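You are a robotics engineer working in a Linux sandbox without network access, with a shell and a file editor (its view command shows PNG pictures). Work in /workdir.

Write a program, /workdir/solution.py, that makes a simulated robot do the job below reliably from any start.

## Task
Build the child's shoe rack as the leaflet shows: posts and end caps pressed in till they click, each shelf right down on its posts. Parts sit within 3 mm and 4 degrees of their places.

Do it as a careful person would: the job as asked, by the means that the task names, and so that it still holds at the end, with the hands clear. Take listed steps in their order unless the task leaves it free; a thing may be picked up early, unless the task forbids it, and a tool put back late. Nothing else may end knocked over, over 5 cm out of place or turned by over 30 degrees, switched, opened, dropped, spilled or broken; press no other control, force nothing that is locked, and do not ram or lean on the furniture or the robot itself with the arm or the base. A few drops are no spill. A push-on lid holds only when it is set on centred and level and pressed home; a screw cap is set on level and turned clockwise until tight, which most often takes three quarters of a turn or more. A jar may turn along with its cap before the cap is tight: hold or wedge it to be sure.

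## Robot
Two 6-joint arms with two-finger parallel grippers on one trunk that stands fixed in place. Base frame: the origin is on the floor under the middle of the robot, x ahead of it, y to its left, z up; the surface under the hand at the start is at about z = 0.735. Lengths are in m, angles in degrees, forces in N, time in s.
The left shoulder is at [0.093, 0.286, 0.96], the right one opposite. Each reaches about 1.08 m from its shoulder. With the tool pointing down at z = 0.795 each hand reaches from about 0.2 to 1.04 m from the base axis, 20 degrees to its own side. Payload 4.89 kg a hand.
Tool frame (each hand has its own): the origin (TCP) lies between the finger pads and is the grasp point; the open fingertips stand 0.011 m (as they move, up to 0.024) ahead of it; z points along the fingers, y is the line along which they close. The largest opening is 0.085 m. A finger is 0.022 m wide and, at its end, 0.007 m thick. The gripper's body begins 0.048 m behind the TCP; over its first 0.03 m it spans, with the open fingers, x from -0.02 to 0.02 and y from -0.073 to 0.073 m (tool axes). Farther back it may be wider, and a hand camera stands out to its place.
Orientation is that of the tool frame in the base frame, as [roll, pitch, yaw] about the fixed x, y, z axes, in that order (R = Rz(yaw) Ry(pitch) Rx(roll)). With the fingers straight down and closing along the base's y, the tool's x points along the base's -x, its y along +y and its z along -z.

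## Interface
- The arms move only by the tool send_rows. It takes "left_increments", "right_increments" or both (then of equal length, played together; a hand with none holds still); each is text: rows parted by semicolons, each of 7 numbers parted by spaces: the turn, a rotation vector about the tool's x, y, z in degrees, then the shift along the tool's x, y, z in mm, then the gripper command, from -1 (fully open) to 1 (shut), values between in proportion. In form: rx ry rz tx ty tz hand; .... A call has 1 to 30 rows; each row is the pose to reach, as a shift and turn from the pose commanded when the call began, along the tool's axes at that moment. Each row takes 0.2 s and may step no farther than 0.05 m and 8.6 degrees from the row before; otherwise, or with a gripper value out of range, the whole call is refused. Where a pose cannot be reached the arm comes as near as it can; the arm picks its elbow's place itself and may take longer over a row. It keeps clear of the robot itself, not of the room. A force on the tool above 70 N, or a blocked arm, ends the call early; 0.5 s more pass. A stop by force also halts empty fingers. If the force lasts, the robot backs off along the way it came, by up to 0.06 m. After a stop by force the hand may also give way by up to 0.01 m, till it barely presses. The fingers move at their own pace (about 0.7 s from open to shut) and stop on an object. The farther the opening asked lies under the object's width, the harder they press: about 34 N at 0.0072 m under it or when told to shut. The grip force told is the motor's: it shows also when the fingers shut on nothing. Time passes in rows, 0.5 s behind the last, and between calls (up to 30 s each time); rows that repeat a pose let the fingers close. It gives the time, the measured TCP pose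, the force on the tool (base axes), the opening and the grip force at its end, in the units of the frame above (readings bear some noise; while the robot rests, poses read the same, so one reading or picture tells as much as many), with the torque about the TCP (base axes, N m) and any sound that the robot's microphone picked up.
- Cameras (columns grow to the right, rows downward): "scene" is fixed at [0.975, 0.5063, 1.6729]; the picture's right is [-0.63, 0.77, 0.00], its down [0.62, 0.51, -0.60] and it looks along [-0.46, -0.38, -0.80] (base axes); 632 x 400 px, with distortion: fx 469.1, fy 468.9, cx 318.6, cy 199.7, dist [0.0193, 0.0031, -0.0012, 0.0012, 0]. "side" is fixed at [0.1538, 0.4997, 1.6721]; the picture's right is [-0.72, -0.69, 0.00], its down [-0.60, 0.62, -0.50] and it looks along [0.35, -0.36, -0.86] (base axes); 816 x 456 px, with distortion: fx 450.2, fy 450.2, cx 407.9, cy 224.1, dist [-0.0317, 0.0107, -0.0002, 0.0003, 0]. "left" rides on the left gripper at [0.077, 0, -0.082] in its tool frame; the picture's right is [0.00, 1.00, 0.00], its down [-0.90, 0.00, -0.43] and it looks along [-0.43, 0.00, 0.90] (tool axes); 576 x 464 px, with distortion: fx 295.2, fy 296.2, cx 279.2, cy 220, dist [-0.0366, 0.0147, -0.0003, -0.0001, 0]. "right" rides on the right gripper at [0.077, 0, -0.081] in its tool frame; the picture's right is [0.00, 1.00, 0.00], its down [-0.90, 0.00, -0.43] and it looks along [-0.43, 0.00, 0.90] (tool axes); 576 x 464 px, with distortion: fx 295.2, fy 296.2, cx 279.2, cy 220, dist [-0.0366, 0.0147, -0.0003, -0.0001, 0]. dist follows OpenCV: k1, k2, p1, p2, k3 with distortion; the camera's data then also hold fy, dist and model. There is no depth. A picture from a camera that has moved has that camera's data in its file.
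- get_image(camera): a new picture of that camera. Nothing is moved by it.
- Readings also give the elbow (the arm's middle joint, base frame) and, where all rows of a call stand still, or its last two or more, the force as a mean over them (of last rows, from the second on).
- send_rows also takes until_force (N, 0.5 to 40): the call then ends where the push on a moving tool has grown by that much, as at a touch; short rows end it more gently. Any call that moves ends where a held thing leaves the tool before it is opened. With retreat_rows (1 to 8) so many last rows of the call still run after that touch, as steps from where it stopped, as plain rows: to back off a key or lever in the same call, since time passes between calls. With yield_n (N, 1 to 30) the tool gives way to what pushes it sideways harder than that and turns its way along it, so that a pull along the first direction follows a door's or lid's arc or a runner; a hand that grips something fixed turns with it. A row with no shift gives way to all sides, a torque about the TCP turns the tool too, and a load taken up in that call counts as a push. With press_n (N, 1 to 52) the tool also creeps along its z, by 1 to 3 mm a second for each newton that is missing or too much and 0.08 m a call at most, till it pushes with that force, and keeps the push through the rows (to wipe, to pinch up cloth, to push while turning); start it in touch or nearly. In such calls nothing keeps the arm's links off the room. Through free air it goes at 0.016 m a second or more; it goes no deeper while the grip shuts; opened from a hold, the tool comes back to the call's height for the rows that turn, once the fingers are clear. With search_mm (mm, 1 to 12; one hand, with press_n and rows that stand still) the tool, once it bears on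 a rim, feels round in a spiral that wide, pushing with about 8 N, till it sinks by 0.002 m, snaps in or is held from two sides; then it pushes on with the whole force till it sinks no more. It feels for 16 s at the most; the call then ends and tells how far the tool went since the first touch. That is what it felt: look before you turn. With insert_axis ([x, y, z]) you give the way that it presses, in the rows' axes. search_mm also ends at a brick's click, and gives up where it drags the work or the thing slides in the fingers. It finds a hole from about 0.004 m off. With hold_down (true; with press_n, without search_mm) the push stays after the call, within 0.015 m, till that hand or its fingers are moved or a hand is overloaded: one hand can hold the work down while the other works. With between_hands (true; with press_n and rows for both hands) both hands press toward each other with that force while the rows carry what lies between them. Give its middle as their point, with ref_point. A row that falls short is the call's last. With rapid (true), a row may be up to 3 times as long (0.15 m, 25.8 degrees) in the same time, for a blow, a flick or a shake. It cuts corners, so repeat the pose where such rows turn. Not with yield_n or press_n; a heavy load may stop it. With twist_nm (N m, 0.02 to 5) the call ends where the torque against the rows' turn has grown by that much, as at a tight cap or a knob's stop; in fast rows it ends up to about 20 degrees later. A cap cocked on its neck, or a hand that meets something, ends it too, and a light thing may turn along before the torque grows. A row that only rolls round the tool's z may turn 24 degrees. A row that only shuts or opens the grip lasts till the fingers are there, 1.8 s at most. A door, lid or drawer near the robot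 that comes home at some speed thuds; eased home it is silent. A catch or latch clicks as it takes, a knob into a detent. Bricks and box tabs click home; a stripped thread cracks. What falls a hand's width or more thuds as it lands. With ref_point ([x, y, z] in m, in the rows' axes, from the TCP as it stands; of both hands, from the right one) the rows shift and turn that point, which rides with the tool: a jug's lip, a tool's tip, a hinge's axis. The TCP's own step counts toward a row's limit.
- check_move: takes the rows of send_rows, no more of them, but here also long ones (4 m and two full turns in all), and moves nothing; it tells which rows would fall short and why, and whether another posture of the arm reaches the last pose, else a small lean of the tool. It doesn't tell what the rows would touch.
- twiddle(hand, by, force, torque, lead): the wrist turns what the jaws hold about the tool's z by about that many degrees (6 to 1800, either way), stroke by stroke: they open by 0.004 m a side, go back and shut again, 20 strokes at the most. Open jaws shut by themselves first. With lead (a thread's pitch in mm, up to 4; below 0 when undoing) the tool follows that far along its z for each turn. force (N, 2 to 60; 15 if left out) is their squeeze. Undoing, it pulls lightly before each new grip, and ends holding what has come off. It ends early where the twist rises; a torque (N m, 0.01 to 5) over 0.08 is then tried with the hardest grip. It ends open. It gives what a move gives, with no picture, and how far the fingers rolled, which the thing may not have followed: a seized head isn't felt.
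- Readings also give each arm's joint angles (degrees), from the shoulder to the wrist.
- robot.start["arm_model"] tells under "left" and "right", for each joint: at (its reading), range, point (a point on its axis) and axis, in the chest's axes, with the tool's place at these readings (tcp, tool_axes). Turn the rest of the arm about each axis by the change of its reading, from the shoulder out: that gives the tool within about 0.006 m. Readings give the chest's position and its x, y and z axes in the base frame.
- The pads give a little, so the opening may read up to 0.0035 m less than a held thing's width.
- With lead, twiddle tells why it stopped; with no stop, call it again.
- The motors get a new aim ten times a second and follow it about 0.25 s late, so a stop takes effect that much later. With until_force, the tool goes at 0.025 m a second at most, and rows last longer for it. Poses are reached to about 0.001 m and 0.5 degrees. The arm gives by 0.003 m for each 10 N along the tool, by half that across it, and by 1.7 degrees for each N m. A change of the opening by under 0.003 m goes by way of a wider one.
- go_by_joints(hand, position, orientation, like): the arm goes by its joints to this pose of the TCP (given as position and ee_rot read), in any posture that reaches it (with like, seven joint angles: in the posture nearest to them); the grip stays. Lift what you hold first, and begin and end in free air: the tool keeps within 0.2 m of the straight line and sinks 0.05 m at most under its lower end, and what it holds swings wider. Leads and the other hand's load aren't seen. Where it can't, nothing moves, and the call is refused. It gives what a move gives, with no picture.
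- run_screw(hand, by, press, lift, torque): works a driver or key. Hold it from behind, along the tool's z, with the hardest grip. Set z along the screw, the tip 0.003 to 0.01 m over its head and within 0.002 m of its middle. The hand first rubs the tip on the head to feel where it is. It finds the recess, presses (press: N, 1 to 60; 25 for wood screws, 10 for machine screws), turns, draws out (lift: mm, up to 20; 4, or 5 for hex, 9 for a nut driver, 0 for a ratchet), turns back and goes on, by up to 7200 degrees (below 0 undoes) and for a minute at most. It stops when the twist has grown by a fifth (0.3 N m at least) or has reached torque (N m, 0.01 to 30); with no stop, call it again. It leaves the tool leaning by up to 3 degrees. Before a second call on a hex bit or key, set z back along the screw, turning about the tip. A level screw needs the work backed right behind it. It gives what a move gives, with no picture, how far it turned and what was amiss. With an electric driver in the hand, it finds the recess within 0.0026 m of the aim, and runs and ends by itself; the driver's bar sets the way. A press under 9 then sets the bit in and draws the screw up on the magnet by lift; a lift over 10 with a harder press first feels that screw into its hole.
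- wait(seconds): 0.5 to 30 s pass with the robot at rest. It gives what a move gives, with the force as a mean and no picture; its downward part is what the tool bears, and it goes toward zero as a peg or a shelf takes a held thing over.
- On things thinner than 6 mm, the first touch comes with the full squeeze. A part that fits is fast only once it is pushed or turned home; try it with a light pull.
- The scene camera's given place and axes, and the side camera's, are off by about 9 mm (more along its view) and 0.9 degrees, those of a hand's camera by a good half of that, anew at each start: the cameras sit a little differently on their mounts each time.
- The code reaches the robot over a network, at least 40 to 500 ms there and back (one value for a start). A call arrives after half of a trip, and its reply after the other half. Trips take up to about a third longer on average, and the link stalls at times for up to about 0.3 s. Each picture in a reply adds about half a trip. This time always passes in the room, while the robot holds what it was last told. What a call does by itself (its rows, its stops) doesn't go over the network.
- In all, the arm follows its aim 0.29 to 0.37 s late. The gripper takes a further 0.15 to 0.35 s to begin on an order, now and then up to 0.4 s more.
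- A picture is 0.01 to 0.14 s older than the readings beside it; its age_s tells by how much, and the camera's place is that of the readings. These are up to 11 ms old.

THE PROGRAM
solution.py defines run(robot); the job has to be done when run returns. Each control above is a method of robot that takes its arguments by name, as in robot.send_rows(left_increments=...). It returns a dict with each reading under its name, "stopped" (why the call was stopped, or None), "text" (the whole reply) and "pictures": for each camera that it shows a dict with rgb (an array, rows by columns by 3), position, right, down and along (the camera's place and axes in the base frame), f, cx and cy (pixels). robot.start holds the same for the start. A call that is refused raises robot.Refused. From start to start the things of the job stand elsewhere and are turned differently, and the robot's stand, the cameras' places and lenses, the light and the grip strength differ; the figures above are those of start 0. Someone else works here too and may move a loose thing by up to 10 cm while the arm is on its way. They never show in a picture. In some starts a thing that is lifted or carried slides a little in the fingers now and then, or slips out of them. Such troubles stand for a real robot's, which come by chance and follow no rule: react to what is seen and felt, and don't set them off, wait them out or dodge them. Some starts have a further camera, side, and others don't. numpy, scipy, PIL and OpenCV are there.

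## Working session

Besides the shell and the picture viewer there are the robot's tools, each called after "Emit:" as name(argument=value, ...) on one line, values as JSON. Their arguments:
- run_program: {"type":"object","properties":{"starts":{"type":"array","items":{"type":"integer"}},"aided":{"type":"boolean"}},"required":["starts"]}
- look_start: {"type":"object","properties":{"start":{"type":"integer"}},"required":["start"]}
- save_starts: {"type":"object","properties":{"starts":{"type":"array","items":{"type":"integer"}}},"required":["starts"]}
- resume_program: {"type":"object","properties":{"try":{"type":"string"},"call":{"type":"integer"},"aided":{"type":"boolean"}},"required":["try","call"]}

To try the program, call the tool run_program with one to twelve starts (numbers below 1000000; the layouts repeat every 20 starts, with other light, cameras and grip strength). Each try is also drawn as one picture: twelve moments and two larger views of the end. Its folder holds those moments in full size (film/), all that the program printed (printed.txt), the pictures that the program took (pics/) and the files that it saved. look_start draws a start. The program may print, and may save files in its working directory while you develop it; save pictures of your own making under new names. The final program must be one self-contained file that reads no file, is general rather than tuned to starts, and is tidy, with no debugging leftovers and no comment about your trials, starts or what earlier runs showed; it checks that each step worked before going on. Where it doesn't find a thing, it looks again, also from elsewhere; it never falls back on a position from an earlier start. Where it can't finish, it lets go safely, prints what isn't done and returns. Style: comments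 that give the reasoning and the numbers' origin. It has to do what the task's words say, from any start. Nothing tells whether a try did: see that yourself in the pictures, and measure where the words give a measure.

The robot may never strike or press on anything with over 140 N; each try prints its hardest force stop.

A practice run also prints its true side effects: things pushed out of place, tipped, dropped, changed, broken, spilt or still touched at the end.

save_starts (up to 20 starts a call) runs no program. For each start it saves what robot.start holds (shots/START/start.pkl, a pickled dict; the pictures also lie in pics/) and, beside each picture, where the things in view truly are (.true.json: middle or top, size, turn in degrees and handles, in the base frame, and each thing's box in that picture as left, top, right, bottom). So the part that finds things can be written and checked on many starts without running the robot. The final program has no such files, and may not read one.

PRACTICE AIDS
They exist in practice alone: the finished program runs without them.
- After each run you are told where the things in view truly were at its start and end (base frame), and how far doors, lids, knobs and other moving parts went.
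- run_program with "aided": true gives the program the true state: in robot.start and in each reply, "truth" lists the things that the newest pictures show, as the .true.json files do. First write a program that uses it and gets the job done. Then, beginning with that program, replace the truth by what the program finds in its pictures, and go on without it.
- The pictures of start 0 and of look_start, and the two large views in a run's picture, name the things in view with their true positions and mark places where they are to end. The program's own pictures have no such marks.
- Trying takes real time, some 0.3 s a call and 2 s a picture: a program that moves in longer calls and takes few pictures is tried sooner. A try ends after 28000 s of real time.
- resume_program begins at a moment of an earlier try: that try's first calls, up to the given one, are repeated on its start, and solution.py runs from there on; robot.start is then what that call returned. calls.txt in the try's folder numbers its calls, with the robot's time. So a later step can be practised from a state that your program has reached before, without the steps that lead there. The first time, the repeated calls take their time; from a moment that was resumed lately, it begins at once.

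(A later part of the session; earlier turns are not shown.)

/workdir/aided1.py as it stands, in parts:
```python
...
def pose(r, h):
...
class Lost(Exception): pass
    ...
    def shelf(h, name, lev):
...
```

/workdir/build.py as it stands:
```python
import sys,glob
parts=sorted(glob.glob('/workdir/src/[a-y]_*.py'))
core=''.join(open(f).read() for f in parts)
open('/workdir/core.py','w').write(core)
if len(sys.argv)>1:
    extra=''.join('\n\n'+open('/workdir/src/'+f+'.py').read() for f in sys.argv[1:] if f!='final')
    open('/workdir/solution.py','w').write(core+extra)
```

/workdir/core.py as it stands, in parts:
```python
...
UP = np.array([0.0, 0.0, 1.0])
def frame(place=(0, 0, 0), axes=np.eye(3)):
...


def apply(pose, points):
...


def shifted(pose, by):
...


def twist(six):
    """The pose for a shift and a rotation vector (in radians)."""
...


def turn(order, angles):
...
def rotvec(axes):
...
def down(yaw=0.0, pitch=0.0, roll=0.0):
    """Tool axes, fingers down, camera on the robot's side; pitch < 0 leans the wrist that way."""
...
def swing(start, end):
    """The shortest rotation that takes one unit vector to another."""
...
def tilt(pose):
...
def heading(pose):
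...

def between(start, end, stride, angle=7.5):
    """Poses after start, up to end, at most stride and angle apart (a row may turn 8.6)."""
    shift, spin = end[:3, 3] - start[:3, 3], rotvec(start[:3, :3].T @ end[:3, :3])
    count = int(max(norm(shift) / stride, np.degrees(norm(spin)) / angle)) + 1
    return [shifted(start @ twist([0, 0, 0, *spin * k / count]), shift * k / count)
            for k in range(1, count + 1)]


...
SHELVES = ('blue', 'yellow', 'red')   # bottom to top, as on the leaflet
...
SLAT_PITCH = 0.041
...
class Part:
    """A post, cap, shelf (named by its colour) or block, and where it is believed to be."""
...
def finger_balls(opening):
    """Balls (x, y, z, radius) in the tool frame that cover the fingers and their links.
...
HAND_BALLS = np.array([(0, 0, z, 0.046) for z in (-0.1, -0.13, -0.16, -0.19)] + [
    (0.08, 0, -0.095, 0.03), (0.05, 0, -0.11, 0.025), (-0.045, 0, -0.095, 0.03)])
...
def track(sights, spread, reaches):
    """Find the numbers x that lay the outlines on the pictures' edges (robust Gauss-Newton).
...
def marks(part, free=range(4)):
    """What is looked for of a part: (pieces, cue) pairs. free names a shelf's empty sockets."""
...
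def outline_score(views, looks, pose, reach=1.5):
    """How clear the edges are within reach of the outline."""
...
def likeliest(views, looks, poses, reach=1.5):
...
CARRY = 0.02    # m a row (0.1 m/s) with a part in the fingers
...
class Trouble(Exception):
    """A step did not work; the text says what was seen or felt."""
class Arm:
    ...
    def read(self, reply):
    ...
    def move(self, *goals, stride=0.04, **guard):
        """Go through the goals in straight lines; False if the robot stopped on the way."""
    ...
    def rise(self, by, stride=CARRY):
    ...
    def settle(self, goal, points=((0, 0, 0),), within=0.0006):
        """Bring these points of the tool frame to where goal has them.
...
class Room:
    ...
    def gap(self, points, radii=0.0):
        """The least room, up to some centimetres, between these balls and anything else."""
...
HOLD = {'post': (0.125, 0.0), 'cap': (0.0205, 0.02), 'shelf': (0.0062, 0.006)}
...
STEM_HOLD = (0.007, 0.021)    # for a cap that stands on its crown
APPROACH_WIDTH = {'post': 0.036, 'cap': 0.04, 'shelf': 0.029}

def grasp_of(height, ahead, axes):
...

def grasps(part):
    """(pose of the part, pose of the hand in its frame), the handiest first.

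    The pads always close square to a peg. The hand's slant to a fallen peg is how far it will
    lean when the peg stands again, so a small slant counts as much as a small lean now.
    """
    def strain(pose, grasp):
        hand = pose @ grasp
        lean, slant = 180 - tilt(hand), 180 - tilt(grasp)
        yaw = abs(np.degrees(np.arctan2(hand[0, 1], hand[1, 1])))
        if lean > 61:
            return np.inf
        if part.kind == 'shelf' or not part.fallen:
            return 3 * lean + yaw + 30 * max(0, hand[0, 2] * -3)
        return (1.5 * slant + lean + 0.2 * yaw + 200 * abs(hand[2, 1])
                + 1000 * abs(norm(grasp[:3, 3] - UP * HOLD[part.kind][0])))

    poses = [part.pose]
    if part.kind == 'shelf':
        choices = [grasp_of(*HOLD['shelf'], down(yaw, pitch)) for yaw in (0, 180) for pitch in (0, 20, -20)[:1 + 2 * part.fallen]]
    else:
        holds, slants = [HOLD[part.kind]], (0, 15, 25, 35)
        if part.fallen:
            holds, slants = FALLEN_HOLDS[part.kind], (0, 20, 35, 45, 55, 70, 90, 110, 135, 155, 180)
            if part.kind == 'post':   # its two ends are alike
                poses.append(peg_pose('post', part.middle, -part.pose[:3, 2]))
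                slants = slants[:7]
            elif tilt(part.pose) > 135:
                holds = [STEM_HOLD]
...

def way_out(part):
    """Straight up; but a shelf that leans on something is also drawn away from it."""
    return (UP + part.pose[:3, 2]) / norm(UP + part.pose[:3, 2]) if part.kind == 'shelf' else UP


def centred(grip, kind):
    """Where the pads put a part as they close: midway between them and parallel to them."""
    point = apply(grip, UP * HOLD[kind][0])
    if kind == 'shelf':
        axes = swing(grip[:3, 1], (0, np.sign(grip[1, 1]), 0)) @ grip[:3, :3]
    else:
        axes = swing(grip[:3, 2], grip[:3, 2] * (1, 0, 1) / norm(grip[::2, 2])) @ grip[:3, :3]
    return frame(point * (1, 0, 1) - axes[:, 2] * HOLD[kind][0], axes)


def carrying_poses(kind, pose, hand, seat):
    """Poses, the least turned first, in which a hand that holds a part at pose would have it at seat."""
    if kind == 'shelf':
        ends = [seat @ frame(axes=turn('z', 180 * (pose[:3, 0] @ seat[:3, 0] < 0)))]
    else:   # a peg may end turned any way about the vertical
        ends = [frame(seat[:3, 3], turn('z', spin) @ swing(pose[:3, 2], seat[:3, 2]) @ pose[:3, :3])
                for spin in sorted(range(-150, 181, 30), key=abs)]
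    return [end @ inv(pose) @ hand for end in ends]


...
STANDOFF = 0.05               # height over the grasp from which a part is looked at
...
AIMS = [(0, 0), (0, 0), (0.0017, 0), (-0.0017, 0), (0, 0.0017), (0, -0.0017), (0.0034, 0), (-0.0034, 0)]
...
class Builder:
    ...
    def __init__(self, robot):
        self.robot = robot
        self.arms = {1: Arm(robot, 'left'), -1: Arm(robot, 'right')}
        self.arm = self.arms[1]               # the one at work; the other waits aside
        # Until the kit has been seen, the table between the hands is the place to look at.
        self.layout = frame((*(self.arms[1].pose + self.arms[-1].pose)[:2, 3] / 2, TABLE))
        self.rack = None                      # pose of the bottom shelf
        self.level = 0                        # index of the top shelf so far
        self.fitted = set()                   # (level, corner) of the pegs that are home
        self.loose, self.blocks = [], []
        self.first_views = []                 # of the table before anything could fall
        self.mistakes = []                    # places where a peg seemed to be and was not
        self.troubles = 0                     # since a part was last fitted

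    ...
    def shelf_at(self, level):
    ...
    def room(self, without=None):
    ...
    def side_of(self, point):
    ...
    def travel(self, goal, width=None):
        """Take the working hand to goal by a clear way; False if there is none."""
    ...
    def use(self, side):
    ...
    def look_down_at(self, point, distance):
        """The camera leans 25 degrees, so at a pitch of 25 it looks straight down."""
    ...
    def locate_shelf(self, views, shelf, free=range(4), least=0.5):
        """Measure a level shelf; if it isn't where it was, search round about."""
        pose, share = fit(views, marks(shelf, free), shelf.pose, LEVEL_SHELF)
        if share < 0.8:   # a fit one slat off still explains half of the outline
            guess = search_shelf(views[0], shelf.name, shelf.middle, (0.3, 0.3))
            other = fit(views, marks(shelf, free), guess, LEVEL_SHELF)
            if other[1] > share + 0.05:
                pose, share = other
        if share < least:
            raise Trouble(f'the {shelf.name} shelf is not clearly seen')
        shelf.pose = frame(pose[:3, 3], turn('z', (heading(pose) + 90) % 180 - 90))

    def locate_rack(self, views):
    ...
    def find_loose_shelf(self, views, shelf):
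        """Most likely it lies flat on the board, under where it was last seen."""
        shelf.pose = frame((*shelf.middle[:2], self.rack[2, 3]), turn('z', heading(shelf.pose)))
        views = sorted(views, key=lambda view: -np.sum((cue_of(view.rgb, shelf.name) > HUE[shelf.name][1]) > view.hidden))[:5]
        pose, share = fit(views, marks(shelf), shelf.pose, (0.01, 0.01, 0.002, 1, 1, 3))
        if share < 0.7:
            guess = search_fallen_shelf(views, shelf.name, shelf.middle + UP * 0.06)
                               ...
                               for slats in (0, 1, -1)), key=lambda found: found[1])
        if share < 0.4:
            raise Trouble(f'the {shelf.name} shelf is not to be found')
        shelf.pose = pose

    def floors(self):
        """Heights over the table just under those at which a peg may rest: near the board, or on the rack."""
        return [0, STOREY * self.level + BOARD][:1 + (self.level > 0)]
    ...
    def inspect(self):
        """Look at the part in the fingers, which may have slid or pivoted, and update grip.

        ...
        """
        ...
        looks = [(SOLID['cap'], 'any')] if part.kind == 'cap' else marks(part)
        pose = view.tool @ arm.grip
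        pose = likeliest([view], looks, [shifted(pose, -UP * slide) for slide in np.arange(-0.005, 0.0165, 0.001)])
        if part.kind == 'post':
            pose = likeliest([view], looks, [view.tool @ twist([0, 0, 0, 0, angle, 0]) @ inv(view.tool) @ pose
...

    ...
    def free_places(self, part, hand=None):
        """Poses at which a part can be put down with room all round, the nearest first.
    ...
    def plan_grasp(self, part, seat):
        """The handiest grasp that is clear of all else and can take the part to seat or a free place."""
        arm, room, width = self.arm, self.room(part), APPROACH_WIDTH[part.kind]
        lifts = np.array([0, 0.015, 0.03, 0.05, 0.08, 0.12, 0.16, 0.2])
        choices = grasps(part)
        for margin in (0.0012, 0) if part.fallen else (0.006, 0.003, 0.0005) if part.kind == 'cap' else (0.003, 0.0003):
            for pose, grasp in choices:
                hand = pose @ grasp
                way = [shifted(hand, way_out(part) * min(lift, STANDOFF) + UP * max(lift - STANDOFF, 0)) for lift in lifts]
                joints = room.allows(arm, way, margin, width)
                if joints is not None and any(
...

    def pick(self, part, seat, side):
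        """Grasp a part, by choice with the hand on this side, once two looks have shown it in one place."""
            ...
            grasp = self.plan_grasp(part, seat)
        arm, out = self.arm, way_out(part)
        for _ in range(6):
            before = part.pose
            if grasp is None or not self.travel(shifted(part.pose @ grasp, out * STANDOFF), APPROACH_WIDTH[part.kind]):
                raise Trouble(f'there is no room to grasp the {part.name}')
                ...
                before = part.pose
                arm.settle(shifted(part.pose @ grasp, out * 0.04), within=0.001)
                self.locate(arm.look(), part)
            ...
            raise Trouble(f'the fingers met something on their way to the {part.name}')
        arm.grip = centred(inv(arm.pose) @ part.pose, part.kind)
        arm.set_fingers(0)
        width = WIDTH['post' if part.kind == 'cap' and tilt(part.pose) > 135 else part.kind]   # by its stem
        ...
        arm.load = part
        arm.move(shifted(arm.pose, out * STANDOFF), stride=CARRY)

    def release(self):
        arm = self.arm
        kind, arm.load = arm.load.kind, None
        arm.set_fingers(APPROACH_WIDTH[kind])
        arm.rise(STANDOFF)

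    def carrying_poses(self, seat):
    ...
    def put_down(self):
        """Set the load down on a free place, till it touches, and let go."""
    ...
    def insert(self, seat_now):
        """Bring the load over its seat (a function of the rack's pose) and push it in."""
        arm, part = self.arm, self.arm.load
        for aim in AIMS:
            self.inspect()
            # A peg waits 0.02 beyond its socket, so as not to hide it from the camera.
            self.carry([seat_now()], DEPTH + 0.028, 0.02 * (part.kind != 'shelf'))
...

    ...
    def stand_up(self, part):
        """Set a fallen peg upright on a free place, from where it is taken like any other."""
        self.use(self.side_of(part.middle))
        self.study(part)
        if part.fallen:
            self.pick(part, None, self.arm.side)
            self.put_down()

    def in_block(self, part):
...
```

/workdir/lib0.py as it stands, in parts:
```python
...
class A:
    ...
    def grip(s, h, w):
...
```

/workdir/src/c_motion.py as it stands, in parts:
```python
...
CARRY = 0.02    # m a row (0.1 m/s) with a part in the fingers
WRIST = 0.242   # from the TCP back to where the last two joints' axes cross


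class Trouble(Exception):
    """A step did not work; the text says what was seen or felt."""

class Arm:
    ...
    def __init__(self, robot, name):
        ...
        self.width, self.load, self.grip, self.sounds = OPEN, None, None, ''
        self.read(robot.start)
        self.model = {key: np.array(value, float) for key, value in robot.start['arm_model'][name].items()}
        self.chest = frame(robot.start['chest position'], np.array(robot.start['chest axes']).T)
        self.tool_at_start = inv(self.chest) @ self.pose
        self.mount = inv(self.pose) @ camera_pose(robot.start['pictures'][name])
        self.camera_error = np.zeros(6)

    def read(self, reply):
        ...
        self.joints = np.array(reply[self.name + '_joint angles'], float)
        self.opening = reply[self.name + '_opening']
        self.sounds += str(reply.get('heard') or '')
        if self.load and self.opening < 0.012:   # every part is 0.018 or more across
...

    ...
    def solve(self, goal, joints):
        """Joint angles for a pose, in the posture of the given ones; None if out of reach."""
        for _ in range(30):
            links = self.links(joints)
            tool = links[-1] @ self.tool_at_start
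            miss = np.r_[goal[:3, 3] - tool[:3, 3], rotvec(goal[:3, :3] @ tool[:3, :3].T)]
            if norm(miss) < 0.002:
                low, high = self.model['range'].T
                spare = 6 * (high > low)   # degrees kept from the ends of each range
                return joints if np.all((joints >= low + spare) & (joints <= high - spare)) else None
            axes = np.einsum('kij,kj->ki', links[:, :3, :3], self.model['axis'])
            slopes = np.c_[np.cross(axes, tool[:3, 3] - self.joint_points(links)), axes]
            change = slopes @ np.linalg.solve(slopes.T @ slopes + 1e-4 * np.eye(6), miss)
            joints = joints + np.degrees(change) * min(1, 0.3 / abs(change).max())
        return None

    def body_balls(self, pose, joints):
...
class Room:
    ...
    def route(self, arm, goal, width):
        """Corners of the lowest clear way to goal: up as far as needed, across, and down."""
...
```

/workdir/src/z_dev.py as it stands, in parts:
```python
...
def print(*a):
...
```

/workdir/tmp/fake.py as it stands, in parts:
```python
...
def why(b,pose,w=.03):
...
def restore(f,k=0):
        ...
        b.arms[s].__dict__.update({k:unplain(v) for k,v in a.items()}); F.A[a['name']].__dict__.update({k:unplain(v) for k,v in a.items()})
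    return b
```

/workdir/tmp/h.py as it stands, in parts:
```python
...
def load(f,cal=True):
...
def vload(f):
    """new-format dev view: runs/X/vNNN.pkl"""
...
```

```bash
cd /workdir && cat > tmp/t12.py <<'E'
from fake import *
for f in ('runs/019_start12/s262.pkl',sorted(glob.glob('runs/019_start13/s[0-9]*.pkl'))[-1]):
    b=restore(f)
    for s,a in b.arms.items():
        print(a.name, s==b.arm.side, a.pose[:3,3], Rotation.from_matrix(a.pose[:3,:3]@np.diag([-1.,1,-1])).as_euler('xyz',degrees=True), a.joints, a.opening, a.width)
    why(b,b.arm.pose)
    print(b.arm.model['range'].T)
    R=b.room(); hand=np.vstack([finger_balls(.03), HAND_BALLS]); print(R.gap(apply(b.arm.pose,hand[:,:3]),hand[:,3]))
    why(b,shifted(b.arm.pose,UP*.05))
E
cd tmp && python3 -c "
import os; os.chdir('/workdir'); import sys; sys.path.insert(0,'/workdir/tmp'); exec(open('tmp/t12.py').read())"
```

```text
left False [0.45 0.35 1.18] [-0.1  0.1 -0.1] [-10.1 -15.2   0.   97.4  82.1  90.  -10.1] 0.0299 0.03
right True [ 0.58 -0.01  1.2 ] [-0.2 24.8  0. ] [22.9 50.3  0.   3.6 30.7 80.8 21.1] 0.0303 0.03
[ 0.58 -0.01  1.2 ] q None
[[-170.  -95.    0.    2.  -66. -170. -175.]
 [ 170.  112.    0.  164.  273.  170.  175.]]
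0.23107608914190295
[ 0.58 -0.01  1.25] q None
left False [0.45 0.35 1.18] [-0.3  0.5  0.1] [-10.4 -15.2   0.   96.7  81.1  89.8 -10.3] 0.0301 0.03
right True [ 0.58 -0.01  1.2 ] [ 0.1 25.   0.1] [22.9 50.5  0.   2.9 30.3 80.5 20.9] 0.0298 0.03
[ 0.58 -0.01  1.2 ] q None
[[-170.  -95.    0.    2.  -66. -170. -175.]
 [ 170.  112.    0.  164.  273.  170.  175.]]
0.23184078056363158
[ 0.58 -0.01  1.25] q None
```

```bash
cd /workdir && sed -n 1,26p runs/019_start10/log.txt | cut -c1-190; cat > tmp/t13.py <<'E'
from h import *
for k in range(0,24):
    v=vload('runs/019_start10/v%03d.pkl'%k)
    print(k,v.h,[(t['name'][:6],np.round(np.array(t['centre'])*1e3,1).tolist(),t['yaw']) for t in v.truth if 'shelf' in t['name']])
E
python3 -c "
import sys; sys.path.insert(0,'/workdir/tmp'); exec(open('tmp/t13.py').read())"; grep -h ' cal ' runs/01[789]_*/log.txt | cut -c1-150
```

```text
   7.2 #5 == search level 0 0
  23.2 #15 cal [-10.3   0.1  -5.2] [ 3.1  0.  -5.1] z 0.9 [0.83, 0.88, 0.96, 0.78, 0.9, 0.79, 0.92, 0.86, 0.87, 0.86, 0.89, 0.84, 0.88]
  52.4 #34 cal [-4.8  6.2  1.3] [-5.3 -6.8 -2.7] z -1.4 [0.87, 0.85, 0.95, 0.79, 0.9, 0.9, 0.95, 0.89, 0.58, 0.86, 0.86, 0.91]
  63.7 #42   rack p18 0.86 d [ 0.3 -0.5  2. ] blue [451.9  -2.9 762.6] yaw 0.1 tilt 0.0 vs truth [-0.1  1.1  1.6] tilt 0
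  63.7 #42   found p18 cpu 7 missing 0 0
  63.7 #42 == fit_peg level 0 0
  63.7 #42   grasp right (array([0., 0., 0.]), 0, array([  0.,   0., 125.])) cpu 0.0
  71.3 #44   locate p19 0.94 post [ 524.3 -208.9  818. ] yaw 0.0 tilt 0.0 vs truth [-0.7  1.1  1. ] tilt 0
  74.2 #46   settle 2 miss 0.3
  74.2 #47   locate p20 0.88 post [ 524.1 -208.8  817.7] yaw 0.0 tilt 0.0 vs truth [-0.9  1.2  0.7] tilt 0
  80.4 #51   held p21 0.54 d [ 7.  -0.5  0.5] post [ 521.4 -207.3  866.5] yaw -0.0 tilt 3.3 vs truth [-3.6  0.7  0.5] tilt 0 
  82.8 #53   held p22 0.94 d [-8.1  1.4  1.1] post [ 571.7 -122.3  878.4] yaw -0.2 tilt 2.9 vs truth [-0.3  1.7 -0.6] tilt 3 
  82.8 #53   rack p22 0.93 d [-0.1  0.8 -2.2] blue [451.7  -2.1 760.4] yaw 0.0 tilt 0.0 vs truth [-0.3  1.9 -0.6] tilt 0
  86.2 #55   settle 2 miss 0.5
  86.2 #56   held p23 0.85 d [0.1 0.  0.5] post [ 548.4 -123.4  852.1] yaw -0.1 tilt 0.3 vs truth [ 0.4  1.6 -0.9] tilt 0 
  89.5 #57     r [ 546.8 -125.4  888.4] [-0.6, -0.8, 0.0] 0.0187 10 stopped in row snap
  89.5 #57   push short -0.7 snap 
  92.7 #59 == fit_peg level 0 1
  92.7 #59   grasp right (array([0., 0., 0.]), 0, array([  0.,   0., 125.])) cpu 0.0
  94.9 #61   locate p24 0.98 post [ 524.9 -260.3  817. ] yaw 0.0 tilt 0.0 vs truth [-0.1  1.7 -0. ] tilt 0
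  96.4 #62   settle 1 miss 0.7
  96.4 #63   locate p25 0.90 post [ 525.2 -260.2  816.8] yaw 0.0 tilt 0.0 vs truth [ 0.2  1.8 -0.2] tilt 0
 104.2 #68 !! inspect: the post lies badly in the fingers (pic 26, share 0.38)
 110.9 #70     r [ 612.8 -361.6  859.6] [-0.8, -0.3, 0.5] 0.0192 4 stopped in row 
 114.1 #72   put down post [ 612.5 -361.4  804.5] yaw 0.1 tilt 0.0 vs truth [-0.5  0.6 -0.5] tilt 0
 117.3 #74 == search level 0 1
0 left [('blue r', [452.0, -4.0, 761.0], -90.0), ('yellow', [346.0, 299.0, 761.0], -90.0), ('red ra', [347.0, -307.0, 761.0], -90.0)]
1 left [('blue r', [452.0, -4.0, 761.0], -90.0), ('yellow', [346.0, 299.0, 761.0], -90.0), ('red ra', [347.0, -307.0, 761.0], -90.0)]
2 left [('blue r', [452.0, -4.0, 761.0], -90.0), ('yellow', [346.0, 299.0, 761.0], -90.0), ('red ra', [347.0, -307.0, 761.0], -90.0)]
3 left [('blue r', [452.0, -4.0, 761.0], -90.0), ('yellow', [346.0, 299.0, 761.0], -90.0), ('red ra', [347.0, -307.0, 761.0], -90.0)]
4 left [('blue r', [452.0, -4.0, 761.0], -90.0), ('yellow', [346.0, 299.0, 761.0], -90.0), ('red ra', [347.0, -307.0, 761.0], -90.0)]
5 left [('blue r', [452.0, -4.0, 761.0], -90.0), ('yellow', [346.0, 299.0, 761.0], -90.0), ('red ra', [347.0, -307.0, 761.0], -90.0)]
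6 left [('blue r', [452.0, -4.0, 761.0], -90.0), ('yellow', [346.0, 299.0, 761.0], -90.0), ('red ra', [347.0, -307.0, 761.0], -90.0)]
7 left [('blue r', [452.0, -4.0, 761.0], -90.0), ('yellow', [346.0, 299.0, 761.0], -90.0), ('red ra', [347.0, -307.0, 761.0], -90.0)]
8 left [('blue r', [452.0, -4.0, 761.0], -90.0), ('yellow', [346.0, 299.0, 761.0], -90.0), ('red ra', [347.0, -307.0, 761.0], -90.0)]
9 left [('blue r', [452.0, -4.0, 761.0], -90.0), ('yellow', [346.0, 299.0, 761.0], -90.0), ('red ra', [347.0, -307.0, 761.0], -90.0)]
10 right [('blue r', [452.0, -4.0, 761.0], -90.0), ('yellow', [346.0, 299.0, 761.0], -90.0), ('red ra', [347.0, -307.0, 761.0], -90.0)]
11 right [('blue r', [452.0, -4.0, 761.0], -90.0), ('yellow', [346.0, 299.0, 761.0], -90.0), ('red ra', [347.0, -307.0, 761.0], -90.0)]
12 right [('blue r', [452.0, -4.0, 761.0], -90.0), ('yellow', [346.0, 299.0, 761.0], -90.0), ('red ra', [347.0, -307.0, 761.0], -90.0)]
13 right [('blue r', [452.0, -4.0, 761.0], -90.0), ('yellow', [346.0, 299.0, 761.0], -90.0), ('red ra', [347.0, -307.0, 761.0], -90.0)]
14 right [('blue r', [452.0, -4.0, 761.0], -90.0), ('yellow', [346.0, 299.0, 761.0], -90.0), ('red ra', [347.0, -307.0, 761.0], -90.0)]
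15 right [('blue r', [452.0, -4.0, 761.0], -90.0), ('yellow', [346.0, 299.0, 761.0], -90.0), ('red ra', [347.0, -307.0, 761.0], -90.0)]
16 right [('blue r', [452.0, -4.0, 761.0], -90.0), ('yellow', [346.0, 299.0, 761.0], -90.0), ('red ra', [347.0, -307.0, 761.0], -90.0)]
17 right [('blue r', [452.0, -4.0, 761.0], -90.0), ('yellow', [346.0, 299.0, 761.0], -90.0), ('red ra', [347.0, -307.0, 761.0], -90.0)]
18 right [('blue r', [452.0, -4.0, 761.0], -90.0), ('yellow', [346.0, 299.0, 761.0], -90.0), ('red ra', [347.0, -307.0, 761.0], -90.0)]
19 right [('blue r', [452.0, -4.0, 761.0], -90.0), ('yellow', [346.0, 299.0, 761.0], -90.0), ('red ra', [347.0, -307.0, 761.0], -90.0)]
20 right [('blue r', [452.0, -4.0, 761.0], -90.0), ('yellow', [346.0, 299.0, 761.0], -90.0), ('red ra', [347.0, -307.0, 761.0], -90.0)]
21 right [('blue r', [452.0, -4.0, 761.0], -90.0), ('yellow', [346.0, 299.0, 761.0], -90.0), ('red ra', [347.0, -307.0, 761.0], -90.0)]
22 right [('blue r', [452.0, -4.0, 761.0], -90.0), ('yellow', [346.0, 299.0, 761.0], -90.0), ('red ra', [347.0, -307.0, 761.0], -90.0)]
23 right [('blue r', [452.0, -4.0, 761.0], -90.0), ('yellow', [346.0, 299.0, 761.0], -90.0), ('red ra', [347.0, -307.0, 761.0], -90.0)]
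  21.5 #15 cal [ 6.6  4.6 -0.1] [-2.1  1.4 -2.5] z 0.8 [0.77, 0.87, 0.95, 0.79, 0.9, 0.85, 0.94, 0.87, 0.64, 0.88, 0.84, 0.91]
  46.8 #34 cal [-3.8 -1.8 -4.7] [ 0.5 -2.   0.9] z -0.3 [0.89, 0.83, 0.96, 0.88, 0.94, 0.87, 0.93, 0.95, 0.8, 0.57, 0.91, 0.87, 0.87]
  19.5 #15 cal [-3.2 -1.2 -2.2] [-3.7 -4.3 -2.9] z 0.9 [0.87, 0.88, 0.97, 0.82, 0.91, 0.78, 0.88, 0.89, 0.77, 0.87, 0.85, 0.88, 0.87]
  43.6 #34 cal [0.7 4.7 0.8] [-0.7  3.  -1.6] z -0.6 [0.94, 0.87, 0.96, 0.82, 0.91, 0.86, 0.93, 0.96, 0.76, 0.9, 0.83, 0.88]
  24.6 #15 cal [ 0.5  0.8 20.8] [-2.6 -2.3 -2.3] z 0.3 [0.83, 0.87, 0.92, 0.9, 0.92, 0.88, 0.95, 0.87, 0.88, 0.88, 0.93, 0.87]
  56.1 #34 cal [-1.9 -2.1 -8.9] [-6.6  2.4 -0. ] z -0.3 [0.94, 0.87, 0.97, 0.86, 0.96, 0.89, 0.92, 0.97, 0.87, 0.93, 0.89, 0.89]
  23.2 #15 cal [-10.3   0.1  -5.2] [ 3.1  0.  -5.1] z 0.9 [0.83, 0.88, 0.96, 0.78, 0.9, 0.79, 0.92, 0.86, 0.87, 0.86, 0.89, 0.84, 0.88]
  52.4 #34 cal [-4.8  6.2  1.3] [-5.3 -6.8 -2.7] z -1.4 [0.87, 0.85, 0.95, 0.79, 0.9, 0.9, 0.95, 0.89, 0.58, 0.86, 0.86, 0.91]
  24.4 #15 cal [-6.6  1.5 -1.4] [ 2.5  5.6 -1.4] z 1.0 [0.76, 0.82, 0.93, 0.66, 0.92, 0.71, 0.9, 0.87, 0.83, 0.89, 0.76, 0.92]
  55.2 #34 cal [4.4 1.9 3.4] [-1.  -2.9 -0.1] z -1.0 [0.93, 0.86, 0.98, 0.84, 0.91, 0.83, 0.9, 0.94, 0.82, 0.87, 0.82, 0.91]
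  20.9 #15 cal [-1.1 -4.2  6.2] [ 1.8  3.6 -5.4] z 1.1 [0.81, 0.84, 0.95, 0.84, 0.92, 0.83, 0.82, 0.87, 0.83, 0.94, 0.83, 0.87]
  45.3 #34 cal [-2.   0.1  3.9] [ 3.4  2.9 -2.8] z -1.0 [0.89, 0.87, 0.94, 0.76, 0.87, 0.67, 0.77, 0.93, 0.59, 0.87, 0.7, 0.85]
  22.9 #15 cal [-1.9  1.  -7.6] [-2.9 -2.4 -4.4] z 0.9 [0.76, 0.88, 0.97, 0.79, 0.93, 0.84, 0.95, 0.88, 0.61, 0.88, 0.89, 0.86, 0.89]
  51.4 #34 cal [ 9.1 -1.7  4.8] [ 3.6 -0.4 -3.1] z -0.6 [0.91, 0.92, 0.95, 0.88, 0.93, 0.87, 0.92, 0.94, 0.85, 0.89, 0.82, 0.86]
  20.2 #15 cal [ 1.8  0.1 -5.4] [-0.2  2.8 -3.5] z 0.7 [0.82, 0.82, 0.95, 0.86, 0.88, 0.76, 0.83, 0.89, 0.84, 0.82, 0.94, 0.84, 0.89]
  45.4 #34 cal [0.4 1.1 6. ] [ 0.3 -3.  -7.9] z -0.8 [0.95, 0.89, 0.95, 0.88, 0.9, 0.9, 0.86, 0.94, 0.84, 0.92, 0.89, 0.89]
```

```bash
cd /workdir && python3 - <<'E'
import re
def sub(f,a,b,n=1):
    s=open(f).read(); assert s.count(a)>=1,(f,a); assert n==0 or s.count(a)==n,(f,a,s.count(a)); open(f,'w').write(s.replace(a,b))
c='src/c_motion.py'
sub(c,"""WRIST = 0.242   # from the TCP back to where the last two joints' axes cross
""","""WRIST = 0.242   # from the TCP back to where the last two joints' axes cross
# Degrees kept from the ends of each joint's range; the third joint is fixed. The arm's model is
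# good to 0.006, and an elbow bent by 25 degrees stays 0.02 short of the full reach.
JOINT_SPARE = np.array([6, 6, 0, 23, 6, 6, 6])
""")
sub(c,"""        self.tool_at_start = inv(self.chest) @ self.pose
""","")
sub(c,"""        for _ in range(30):
            links = self.links(joints)
            tool = links[-1] @ self.tool_at_start
            miss = np.r_[goal[:3, 3] - tool[:3, 3], rotvec(goal[:3, :3] @ tool[:3, :3].T)]
            if norm(miss) < 0.002:
                low, high = self.model['range'].T
                spare = 6 * (high > low)   # degrees kept from the ends of each range
                return joints if np.all((joints >= low + spare) & (joints <= high - spare)) else None
""","""        low, high = self.model['range'].T
        low, high = np.minimum(low + JOINT_SPARE, self.joints - 1), np.maximum(high - JOINT_SPARE, self.joints + 1)
        for _ in range(30):
            links = self.links(joints)
            tool = links[-1] @ self.tool_in_model
            miss = np.r_[goal[:3, 3] - tool[:3, 3], rotvec(goal[:3, :3] @ tool[:3, :3].T)]
            if norm(miss) < 0.002:
                return joints if np.all((joints >= low) & (joints <= high)) else None
""")
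sub(c,"""        self.read(robot.start)
        self.model = {key: np.array(value, float) for key, value in robot.start['arm_model'][name].items()}
        self.chest = frame(robot.start['chest position'], np.array(robot.start['chest axes']).T)
""","""        self.model = {key: np.array(value, float) for key, value in robot.start['arm_model'][name].items()}
        self.chest = frame(robot.start['chest position'], np.array(robot.start['chest axes']).T)
        self.read(robot.start)
""")
sub(c,"""        self.opening = reply[self.name + '_opening']
""","""        self.tool_in_model = inv(self.links(self.joints)[-1]) @ self.pose   # so that it is exact right here
        self.opening = reply[self.name + '_opening']
""")
E
python3 build.py; sed -i 's/^    return b$/    for a in list(b.arms.values())+list(F.A.values()): a.tool_in_model=inv(a.links(a.joints)[-1])@a.pose\n    return b/' tmp/fake.py
cat >> tmp/t12.py <<'E'
    print(b.room().route(b.arm, frame(apply(b.layout,(-.1,-.3,.35)),down(0,25)), .03))
E
python3 -c "
import sys; sys.path.insert(0,'/workdir/tmp'); exec(open('tmp/t12.py').read())" | tail -22
cat > tmp/t14.py <<'E'
from fake import *
b=restore('runs/019_start10/s059.pkl')
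for k,name in ((21,'post'),(22,'post'),(26,'post'),(108,'red'),(88,'post')):
    v=vload('runs/019_start10/v%03d.pkl'%k); p=Part(name,None)
    g=inv(grasp_of(*HOLD[p.kind],down())); pose=v.tool@g
    t=time.process_time()
    S=np.array([[outline_score([v],marks(p),shifted(v.tool@frame((0,y,0))@g,-UP*s),1.5) for y in np.arange(-3,4)*.001] for s in np.arange(-.005,.0165,.001)])
    print(k,time.process_time()-t); i,j=np.unravel_index(S.argmax(),S.shape); print(i-5,j-3,S.max(),S[i],S[:,j])
E
python3 -c "
import sys; sys.path.insert(0,'/workdir/tmp'); exec(open('tmp/t14.py').read())"
```

```text
[ 0.58 -0.01  1.2 ] q [22.9 50.3  0.   3.6 30.7 80.8 21.1]
[0.43 0.41 0.37 0.34 0.35 0.39 0.27 0.33 0.27 0.27 0.24 0.27 0.28 0.28 0.27 0.28 0.23]
[[-170.  -95.    0.    2.  -66. -170. -175.]
 [ 170.  112.    0.  164.  273.  170.  175.]]
0.23107608914190295
[ 0.58 -0.01  1.25] q None
[array([[-0.91,  0.  , -0.42,  0.45],
       [ 0.  ,  1.  ,  0.  , -0.31],
       [ 0.42,  0.  , -0.91,  1.08],
       [ 0.  ,  0.  ,  0.  ,  1.  ]])]
left False [0.45 0.35 1.18] [-0.3  0.5  0.1] [-10.4 -15.2   0.   96.7  81.1  89.8 -10.3] 0.0301 0.03
right True [ 0.58 -0.01  1.2 ] [ 0.1 25.   0.1] [22.9 50.5  0.   2.9 30.3 80.5 20.9] 0.0298 0.03
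[ 0.58 -0.01  1.2 ] q [22.9 50.5  0.   2.9 30.3 80.5 20.9]
[0.43 0.41 0.37 0.34 0.35 0.39 0.27 0.33 0.27 0.27 0.24 0.27 0.28 0.28 0.27 0.28 0.23]
[[-170.  -95.    0.    2.  -66. -170. -175.]
 [ 170.  112.    0.  164.  273.  170.  175.]]
0.23184078056363158
[ 0.58 -0.01  1.25] q None
[array([[-0.91,  0.  , -0.42,  0.45],
       [ 0.  ,  1.  ,  0.  , -0.31],
       [ 0.42,  0.  , -0.91,  1.09],
       [ 0.  ,  0.  ,  0.  ,  1.  ]])]
21 0.220011521
0 3 0.3793018603996954 [0.09 0.1  0.1  0.22 0.31 0.36 0.38] [0.11 0.1  0.11 0.12 0.26 0.38 0.17 0.11 0.12 0.1  0.1  0.08 0.09 0.09 0.08 0.08 0.08 0.08 0.07 0.07 0.07 0.08]
22 0.16028715400000004
0 2 0.3722022692016764 [0.07 0.1  0.12 0.22 0.32 0.37 0.35] [0.13 0.15 0.15 0.15 0.19 0.37 0.18 0.13 0.13 0.1  0.11 0.11 0.11 0.11 0.1  0.1  0.1  0.1  0.1  0.1  0.1  0.14]
26 0.160194583
0 3 0.39756883838009655 [0.1  0.12 0.14 0.2  0.31 0.34 0.4 ] [0.12 0.1  0.11 0.13 0.18 0.4  0.23 0.1  0.13 0.13 0.11 0.09 0.09 0.09 0.09 0.09 0.08 0.08 0.08 0.08 0.08 0.08]
108 0.6613076680000001
0 2 0.16968891 [0.02 0.02 0.03 0.03 0.08 0.17 0.02] [0.03 0.03 0.04 0.04 0.1  0.17 0.14 0.05 0.05 0.05 0.04 0.04 0.04 0.03 0.03 0.03 0.03 0.03 0.03 0.03 0.03 0.03]
88 0.15932247300000024
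0 2 0.39752889789856194 [0.1  0.12 0.14 0.18 0.32 0.4  0.39] [0.13 0.14 0.15 0.18 0.2  0.4  0.2  0.16 0.17 0.16 0.12 0.14 0.13 0.13 0.12 0.12 0.11 0.11 0.1  0.12 0.11 0.12]
```

```bash
cd /workdir && grep -n 'JOINT_SPARE\|tool_in_model\|tool_at_start' src/*.py tmp/fake.py; cat > tmp/t15.py <<'E'
from h import *
# redo the right calibration of start 10 with variations, compare with the truth-anchored one
import sys
def cal(run,ks,fixed=False,bores=True,show=False):
    views=[vload(run+'/v%03d.pkl'%k) for k in ks]
    T=views[0].truth; shelves=[Part(n,frame([t['centre'] for t in T if n in t['name']][0],turn('z',0))) for n in SHELVES]
    pairs=list(itertools.product(views,range(3)))
    sp=lambda x,k: shelves[k].pose@twist([*x[7+3*k:9+3*k],x[6],0,0,x[9+3*k]])
    sights=[(v,p,c,lambda x,v=v,k=k: inv(v.told@twist(x[:6]))@sp(x,k)) for v,k in pairs for p,c in marks(shelves[k])[:1+bores]]
    spread=[.005]*3+[.01]*3+([1e-5]+[1e-5,1e-5,.03]*3 if fixed else [.01]+[.01,.01,.03]*3)
    x,t=track(sights,spread,(15,11,8,5,3,2,2))
    print(fixed,bores,x[:3]*1e3,np.degrees(x[3:6]),'z',round(x[6]*1e3,1),x[7:].reshape(3,3)[:,:2].ravel()*1e3, (t[:,0].sum()/t[:,1].sum()).round(3))
    return views
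for ks in (range(10,15),range(1,6)):
    cal('runs/019_start10',ks); cal('runs/019_start10',ks,True); V=cal('runs/019_start10',ks,False,False)
for v in V: print(v.lens[0,0],v.lens[1,1],v.lens[:2,2], v.tool[:3,3])
E
python3 -c "
import sys; sys.path.insert(0,'/workdir/tmp'); exec(open('tmp/t15.py').read())"
```

```text
src/c_motion.py:11:JOINT_SPARE = np.array([6, 6, 0, 23, 6, 6, 6])
src/c_motion.py:33:        self.tool_in_model = inv(self.links(self.joints)[-1]) @ self.pose   # so that it is exact right here
src/c_motion.py:97:        low, high = np.minimum(low + JOINT_SPARE, self.joints - 1), np.maximum(high - JOINT_SPARE, self.joints + 1)
src/c_motion.py:100:            tool = links[-1] @ self.tool_in_model
tmp/fake.py:23:    for a in list(b.arms.values())+list(F.A.values()): a.tool_in_model=inv(a.links(a.joints)[-1])@a.pose
False True [-4.75  6.15  1.35] [-0.53 -0.69 -0.27] z -0.5 [-0.43  1.59  0.14  1.53 -0.12  1.31] 0.874
True True [-6.65  6.54  1.1 ] [-0.52 -0.63 -0.28] z -0.0 [-0.    0.02  0.   -0.    0.   -0.  ] 0.798
False False [-4.71  6.05  1.33] [-0.55 -0.69 -0.27] z -0.5 [-0.43  1.59  0.18  1.54 -0.19  1.29] 0.87
False True [-10.23   0.14  -5.12] [ 0.32 -0.01 -0.52] z 0.9 [0.23 0.72 0.7  0.74 0.48 0.56] 0.876
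True True [-11.15  -1.26  -4.42] [ 0.18  0.03 -0.55] z 0.0 [-0.    0.01  0.    0.    0.   -0.  ] 0.862
False False [-10.22  -0.06  -5.01] [ 0.29 -0.01 -0.55] z 0.8 [0.27 0.75 0.56 0.73 0.7  0.51] 0.874
295.2 296.2 [279.2 220. ] [0.5  0.21 1.02]
295.2 296.2 [279.2 220. ] [0.43 0.05 1.02]
295.2 296.2 [279.2 220. ] [0.34 0.01 1.  ]
295.2 296.2 [279.2 220. ] [0.42 0.06 1.02]
295.2 296.2 [279.2 220. ] [0.49 0.01 1.03]
```

```bash
cd /workdir && cat > tmp/t15.py <<'E'
from h import *
import copy
def cal(run,ks,lens=False):
    views=[vload(run+'/v%03d.pkl'%k) for k in ks]
    T=views[0].truth; shelves=[Part(n,frame([t['centre'] for t in T if n in t['name']][0],turn('z',[t['yaw']+90 for t in T if n in t['name']][0]))) for n in SHELVES]
    pairs=list(itertools.product(views,range(3)))
    sp=lambda x,k: shelves[k].pose@twist([*x[7+3*k:9+3*k],x[6],0,0,x[9+3*k]])
    def L(x):
        M=np.eye(4); M[0,0]+=x[16]; M[1,1]+=x[16]+x[17]; M[0,2]=x[18]; M[1,2]=x[19]; return M
    sights=[(v,p,c,lambda x,v=v,k=k: L(x)@inv(v.told@twist(x[:6]))@sp(x,k)) for v,k in pairs for p,c in marks(shelves[k])]
    spread=[.005]*3+[.01]*3+[.01]+[.01,.01,.03]*3+[.02 if lens else 1e-6]*4
    x,t=track(sights,spread,(15,11,8,5,3,2,2))
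    print(x[:3]*1e3,np.degrees(x[3:6]),'z',round(x[6]*1e3,1),x[7:9]*1e3,'f%',x[16:18]*100,'c',x[18:]*295, (t[:,0].sum()/t[:,1].sum()).round(3))
for run in ('019_start10','019_start12','018_start9','019_start4'):
  for ks in (range(10,15),range(1,6)):
    cal('runs/'+run,ks); cal('runs/'+run,ks,True)
E
python3 -c "
import sys; sys.path.insert(0,'/workdir/tmp'); exec(open('tmp/t15.py').read())"
```

```text
[-4.75  6.15  1.35] [-0.53 -0.69 -0.27] z -0.5 [-0.43  1.59] f% [ 0. -0.] c [0. 0.] 0.874
[-4.63  6.35  1.19] [-0.53 -0.68 -0.28] z -0.4 [-0.43  1.59] f% [ 0.03 -0.01] c [0.13 0.17] 0.876
[-10.23   0.14  -5.12] [ 0.32 -0.01 -0.52] z 0.9 [0.23 0.72] f% [-0.  0.] c [ 0. -0.] 0.876
[-10.25  -0.1   -4.17] [ 0.37 -0.01 -0.52] z 1.0 [0.22 0.72] f% [-0.29  0.03] c [-0.03 -0.52] 0.875
[4.42 1.96 3.43] [-0.09 -0.29 -0.01] z -0.0 [ 0.34 -0.34] f% [ 0. -0.] c [-0. -0.] 0.896
[3.82 0.96 2.93] [-0.12 -0.31  0.  ] z -0.4 [ 0.3  -0.33] f% [0.25 0.01] c [-0.65 -0.6 ] 0.893
[-6.53  1.47 -1.37] [ 0.25  0.55 -0.16] z 1.0 [-0.5  -0.17] f% [0. 0.] c [-0. -0.] 0.849
[-6.63  0.54 -1.76] [ 0.25  0.54 -0.17] z 0.7 [-0.51 -0.17] f% [0.19 0.07] c [-0.15 -0.71] 0.847
[0.8  4.77 0.76] [-0.06  0.29 -0.16] z 0.3 [ 0.44 -0.59] f% [ 0. -0.] c [-0. -0.] 0.901
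[0.39 3.91 0.55] [-0.07  0.28 -0.15] z 0.1 [ 0.43 -0.59] f% [0.14 0.02] c [-0.39 -0.64] 0.899
[-3.13 -1.21 -2.14] [-0.36 -0.43 -0.3 ] z 0.9 [-0.43 -0.53] f% [0. 0.] c [-0. -0.] 0.885
[-3.08 -1.77 -2.85] [-0.39 -0.44 -0.32] z 0.7 [-0.43 -0.52] f% [0.26 0.06] c [-0.01 -0.27] 0.886
[0.45 1.14 6.  ] [ 0.03 -0.3  -0.79] z -0.0 [ 0.12 -0.96] f% [ 0. -0.] c [-0. -0.] 0.913
[-0.15  0.55  5.81] [ 0.02 -0.32 -0.77] z -0.2 [ 0.15 -0.95] f% [0.11 0.03] c [-0.58 -0.35] 0.913
[ 1.86  0.12 -5.38] [-0.02  0.27 -0.36] z 0.7 [-0.27 -0.16] f% [-0.  0.] c [ 0. -0.] 0.873
[ 1.88 -0.48 -3.86] [ 0.07  0.26 -0.38] z 0.8 [-0.28 -0.17] f% [-0.44  0.09] c [-0.02 -0.95] 0.875
```

```bash
cd /workdir && cat > tmp/ed.py <<'E'
def sub(f,a,b,n=1):
    f='/workdir/src/'+{'a':'a_parts','b':'b_vision','c':'c_motion','d':'d_grasps','e':'e_task','z':'z_dev','s':'z_slip'}[f]+'.py'
    s=open(f).read(); assert s.count(a)>=1,(f,a); assert n==0 or s.count(a)==n,(f,a,s.count(a)); open(f,'w').write(s.replace(a,b))
E
cat > tmp/r <<'E'
#!/bin/bash
cd /workdir; python3 -c "
import sys; sys.path.insert(0,'/workdir/tmp'); sys.argv=sys.argv[1:]; exec(open(sys.argv[0]).read())" "$@"
E
chmod +x tmp/r
cat > tmp/e1.py <<'E'
from ed import sub
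sub('e',"""        pose = view.tool @ arm.grip
        pose = likeliest([view], looks, [shifted(pose, -UP * slide) for slide in np.arange(-0.005, 0.0165, 0.001)])
""","""        pose = likeliest([view], looks, [shifted(view.tool @ frame((0, aside / 1000, 0)) @ arm.grip, -UP * slide / 1000)
                                         for aside in range(-4, 5) for slide in range(-5, 17)])
""")
sub('e',"""        kind, arm.load = arm.load.kind, None
        arm.set_fingers""","""        kind, arm.load = arm.load.kind, None
        # The pads held it midway: as far as it seemed to lie aside, the camera sits aside.
        arm.camera_error[0] -= apply(arm.grip, UP * HOLD[kind][0])[1] * (kind == 'post')
        arm.set_fingers""")
sub('e',"""        for aim in AIMS:
            self.inspect()
""","""        for aim in AIMS:
""")
sub('d',"""APPROACH_WIDTH =""","""# A fallen shelf may have a post sticking through it, and be free only on another slat or aside.
SHELF_HOLDS = list(itertools.product((0, -0.025, 0.025, -0.05, 0.05), SLAT_PITCH * np.arange(-2, 3), [0]))
APPROACH_WIDTH =""")
sub('d','''def grasps(part):
    """(pose of the part, pose of the hand in its frame), the handiest first.
''','''def grasps(part, in_passing):
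    """(pose of the part, pose of the hand in its frame), the handiest first.

    in_passing: the part is only to be moved to a free place, so a worse hold will do.''')
sub('d',"""        if part.kind == 'shelf' or not part.fallen:
            return 3 * lean + yaw + 30 * max(0, hand[0, 2] * -3)
""","""        if part.kind == 'shelf':   # off its middle, its weight tries to turn it in the fingers
            return lean + slant + 0.3 * yaw + 1000 * norm(grasp[:2, 3])
        if not part.fallen:
            return 3 * lean + yaw + 30 * max(0, hand[0, 2] * -3)
""")
sub('d',"""        choices = [grasp_of(*HOLD['shelf'], down(yaw, pitch)) for yaw in (0, 180) for pitch in (0, 20, -20)[:1 + 2 * part.fallen]]
""","""        holds, slants = (SHELF_HOLDS, (0, 20, -20)) if in_passing else ([(0, 0, 0)], [0])
        choices = [shifted(grasp_of(*HOLD['shelf'], down(yaw, slant)), hold)
                   for hold in holds for yaw in (0, 180) for slant in slants]
""")
sub('d','''def way_out(part):
    """Straight up; but a shelf that leans on something is also drawn away from it."""
    return (UP + part.pose[:3, 2]) / norm(UP + part.pose[:3, 2]) if part.kind == 'shelf' else UP
''','''def backed_off(part, grasp, by):
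    """The hand on its way to a grasp: straight over a peg, but square to a shelf's narrow gaps."""
    return shifted(part.pose @ grasp, by * (part.pose[:3, 2] if part.kind == 'shelf' else UP))
''')
sub('d','''def centred(grip, kind):
    """Where the pads put a part as they close: midway between them and parallel to them."""
    point = apply(grip, UP * HOLD[kind][0])
    if kind == 'shelf':
        axes = swing(grip[:3, 1], (0, np.sign(grip[1, 1]), 0)) @ grip[:3, :3]
    else:
        axes = swing(grip[:3, 2], grip[:3, 2] * (1, 0, 1) / norm(grip[::2, 2])) @ grip[:3, :3]
    return frame(point * (1, 0, 1) - axes[:, 2] * HOLD[kind][0], axes)


''','')
sub('e',"""        lifts = np.array([0, 0.015, 0.03, 0.05, 0.08, 0.12, 0.16, 0.2])
        choices = grasps(part)
""","""        choices = grasps(part, seat is None)
""")
sub('e',"""                way = [shifted(hand, way_out(part) * min(lift, STANDOFF) + UP * max(lift - STANDOFF, 0)) for lift in lifts]
""","""                way = [backed_off(Part(part.name, pose), grasp, by) for by in (0, 0.015, 0.03, STANDOFF)]
                way += [shifted(start, UP * lift) for start in (way[-1], hand) for lift in (0.03, 0.07, 0.11, 0.15)]
""")
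sub('e',"""        arm, out = self.arm, way_out(part)
""","""        arm = self.arm
""")
sub('e',"self.travel(shifted(part.pose @ grasp, out * STANDOFF), APPROACH_WIDTH[part.kind])","self.travel(backed_off(part, grasp, STANDOFF), APPROACH_WIDTH[part.kind])")
sub('e',"arm.settle(shifted(part.pose @ grasp, out * 0.04), within=0.001)","arm.settle(backed_off(part, grasp, 0.04), within=0.001)")
sub('e',"""        arm.grip = centred(inv(arm.pose) @ part.pose, part.kind)
""","""        arm.grip = centred(inv(arm.pose) @ part.pose, grasp, part.kind)
""")
sub('d',"""def carrying_poses(""",'''def centred(grip, grasp, kind):
    """Where the pads put a part as they close: parallel to them, and midway as was planned."""
    if kind == 'shelf':
        axes = swing(grip[:3, 1], (0, np.sign(grip[1, 1]), 0)) @ grip[:3, :3]
    else:
        axes = swing(grip[:3, 2], grip[:3, 2] * (1, 0, 1) / norm(grip[::2, 2])) @ grip[:3, :3]
    return frame(apply(grip, grasp[:3, 3]) * (1, 0, 1) - axes @ grasp[:3, 3], axes)


def carrying_poses(''')
sub('e',"""        arm.move(shifted(arm.pose, out * STANDOFF), stride=CARRY)
""","""        arm.rise(STANDOFF)
""")
sub('e',"""            raise Trouble(f'the {shelf.name} shelf is not to be found')
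        shelf.pose = pose
""","""            raise Trouble(f'the {shelf.name} shelf is not to be found')
        shelf.pose = pose
        if not shelf.fallen:
            shelf.pose = levelled(pose)
""")
sub('e',"""        shelf.pose = frame(pose[:3, 3], turn('z', (heading(pose) + 90) % 180 - 90))
""","""        shelf.pose = levelled(pose)
""")
sub('a',"""def between(start""",'''def levelled(pose):
    """A shelf's pose made level; it is the same after half a turn, so its x is taken to point ahead."""
    return frame(pose[:3, 3], turn('z', (heading(pose) + 90) % 180 - 90))


def between(start''')
sub('e',"""            self.use(self.side_of(part.middle))
            view = self.look_down_at(self.shelf_at(self.level + 1).middle, 0.26)
""","""            self.use(self.side_of(part.middle))
            if part.fallen or self.plan_grasp(part, self.shelf_at(self.level + 1).pose) is None:
                self.pick(part, None, self.arm.side)
                return self.put_down()
            view = self.look_down_at(self.shelf_at(self.level + 1).middle, 0.26)
""")
E
tmp/r tmp/e1.py && python3 build.py && cat > tmp/t16.py <<'E'
from fake import *
for run in ('019_start4','019_start14'):
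    f=sorted(glob.glob('runs/%s/s[0-9]*.pkl'%run))[-2]; b=restore(f); part=b.spare('shelf')[0]; print(f,part.name,part.middle,tilt(part.pose),heading(part.pose))
    for side in (1,-1):
        b.use(side); t=time.time(); g=b.plan_grasp(part,None)
        print(side,g is not None and (g[:3,3]*1e3,180-tilt(g),heading(part.pose@g)),time.time()-t, [p[:3,3] for p in b.free_places(part)])
E
tmp/r tmp/t16.py
```

```text
runs/019_start4/s321.pkl yellow [0.55 0.17 0.78] 5.448916345814603 11.230837438288711
1 (array([ 50. , -41. ,  12.2]), np.float64(0.0), np.float64(-168.7691625617113)) 0.4566969871520996 [array([0.51, 0.35, 0.76]), array([0.5 , 0.35, 0.76]), array([0.51, 0.37, 0.76]), array([0.5 , 0.37, 0.76])]
-1 (array([ 50. , -41. ,  12.2]), np.float64(0.0), np.float64(-168.7691625617113)) 0.4444420337677002 [array([0.51, 0.35, 0.76]), array([0.5 , 0.35, 0.76]), array([0.51, 0.37, 0.76]), array([0.5 , 0.37, 0.76])]
runs/019_start14/s341.pkl yellow [0.5  0.18 0.78] 6.260451617911146 -4.6978991546160005
1 (array([-25. ,  41. ,  12.2]), np.float64(0.0), np.float64(175.302100845384)) 0.3947947025299072 [array([0.5 , 0.35, 0.76]), array([0.51, 0.35, 0.76]), array([0.5 , 0.38, 0.76]), array([0.51, 0.38, 0.76])]
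-1 (array([-50. ,  41. ,  12.2]), np.float64(0.0), np.float64(175.302100845384)) 1.1906390190124512 [array([0.5 , 0.35, 0.76]), array([0.51, 0.35, 0.76]), array([0.5 , 0.38, 0.76]), array([0.51, 0.38, 0.76])]
```

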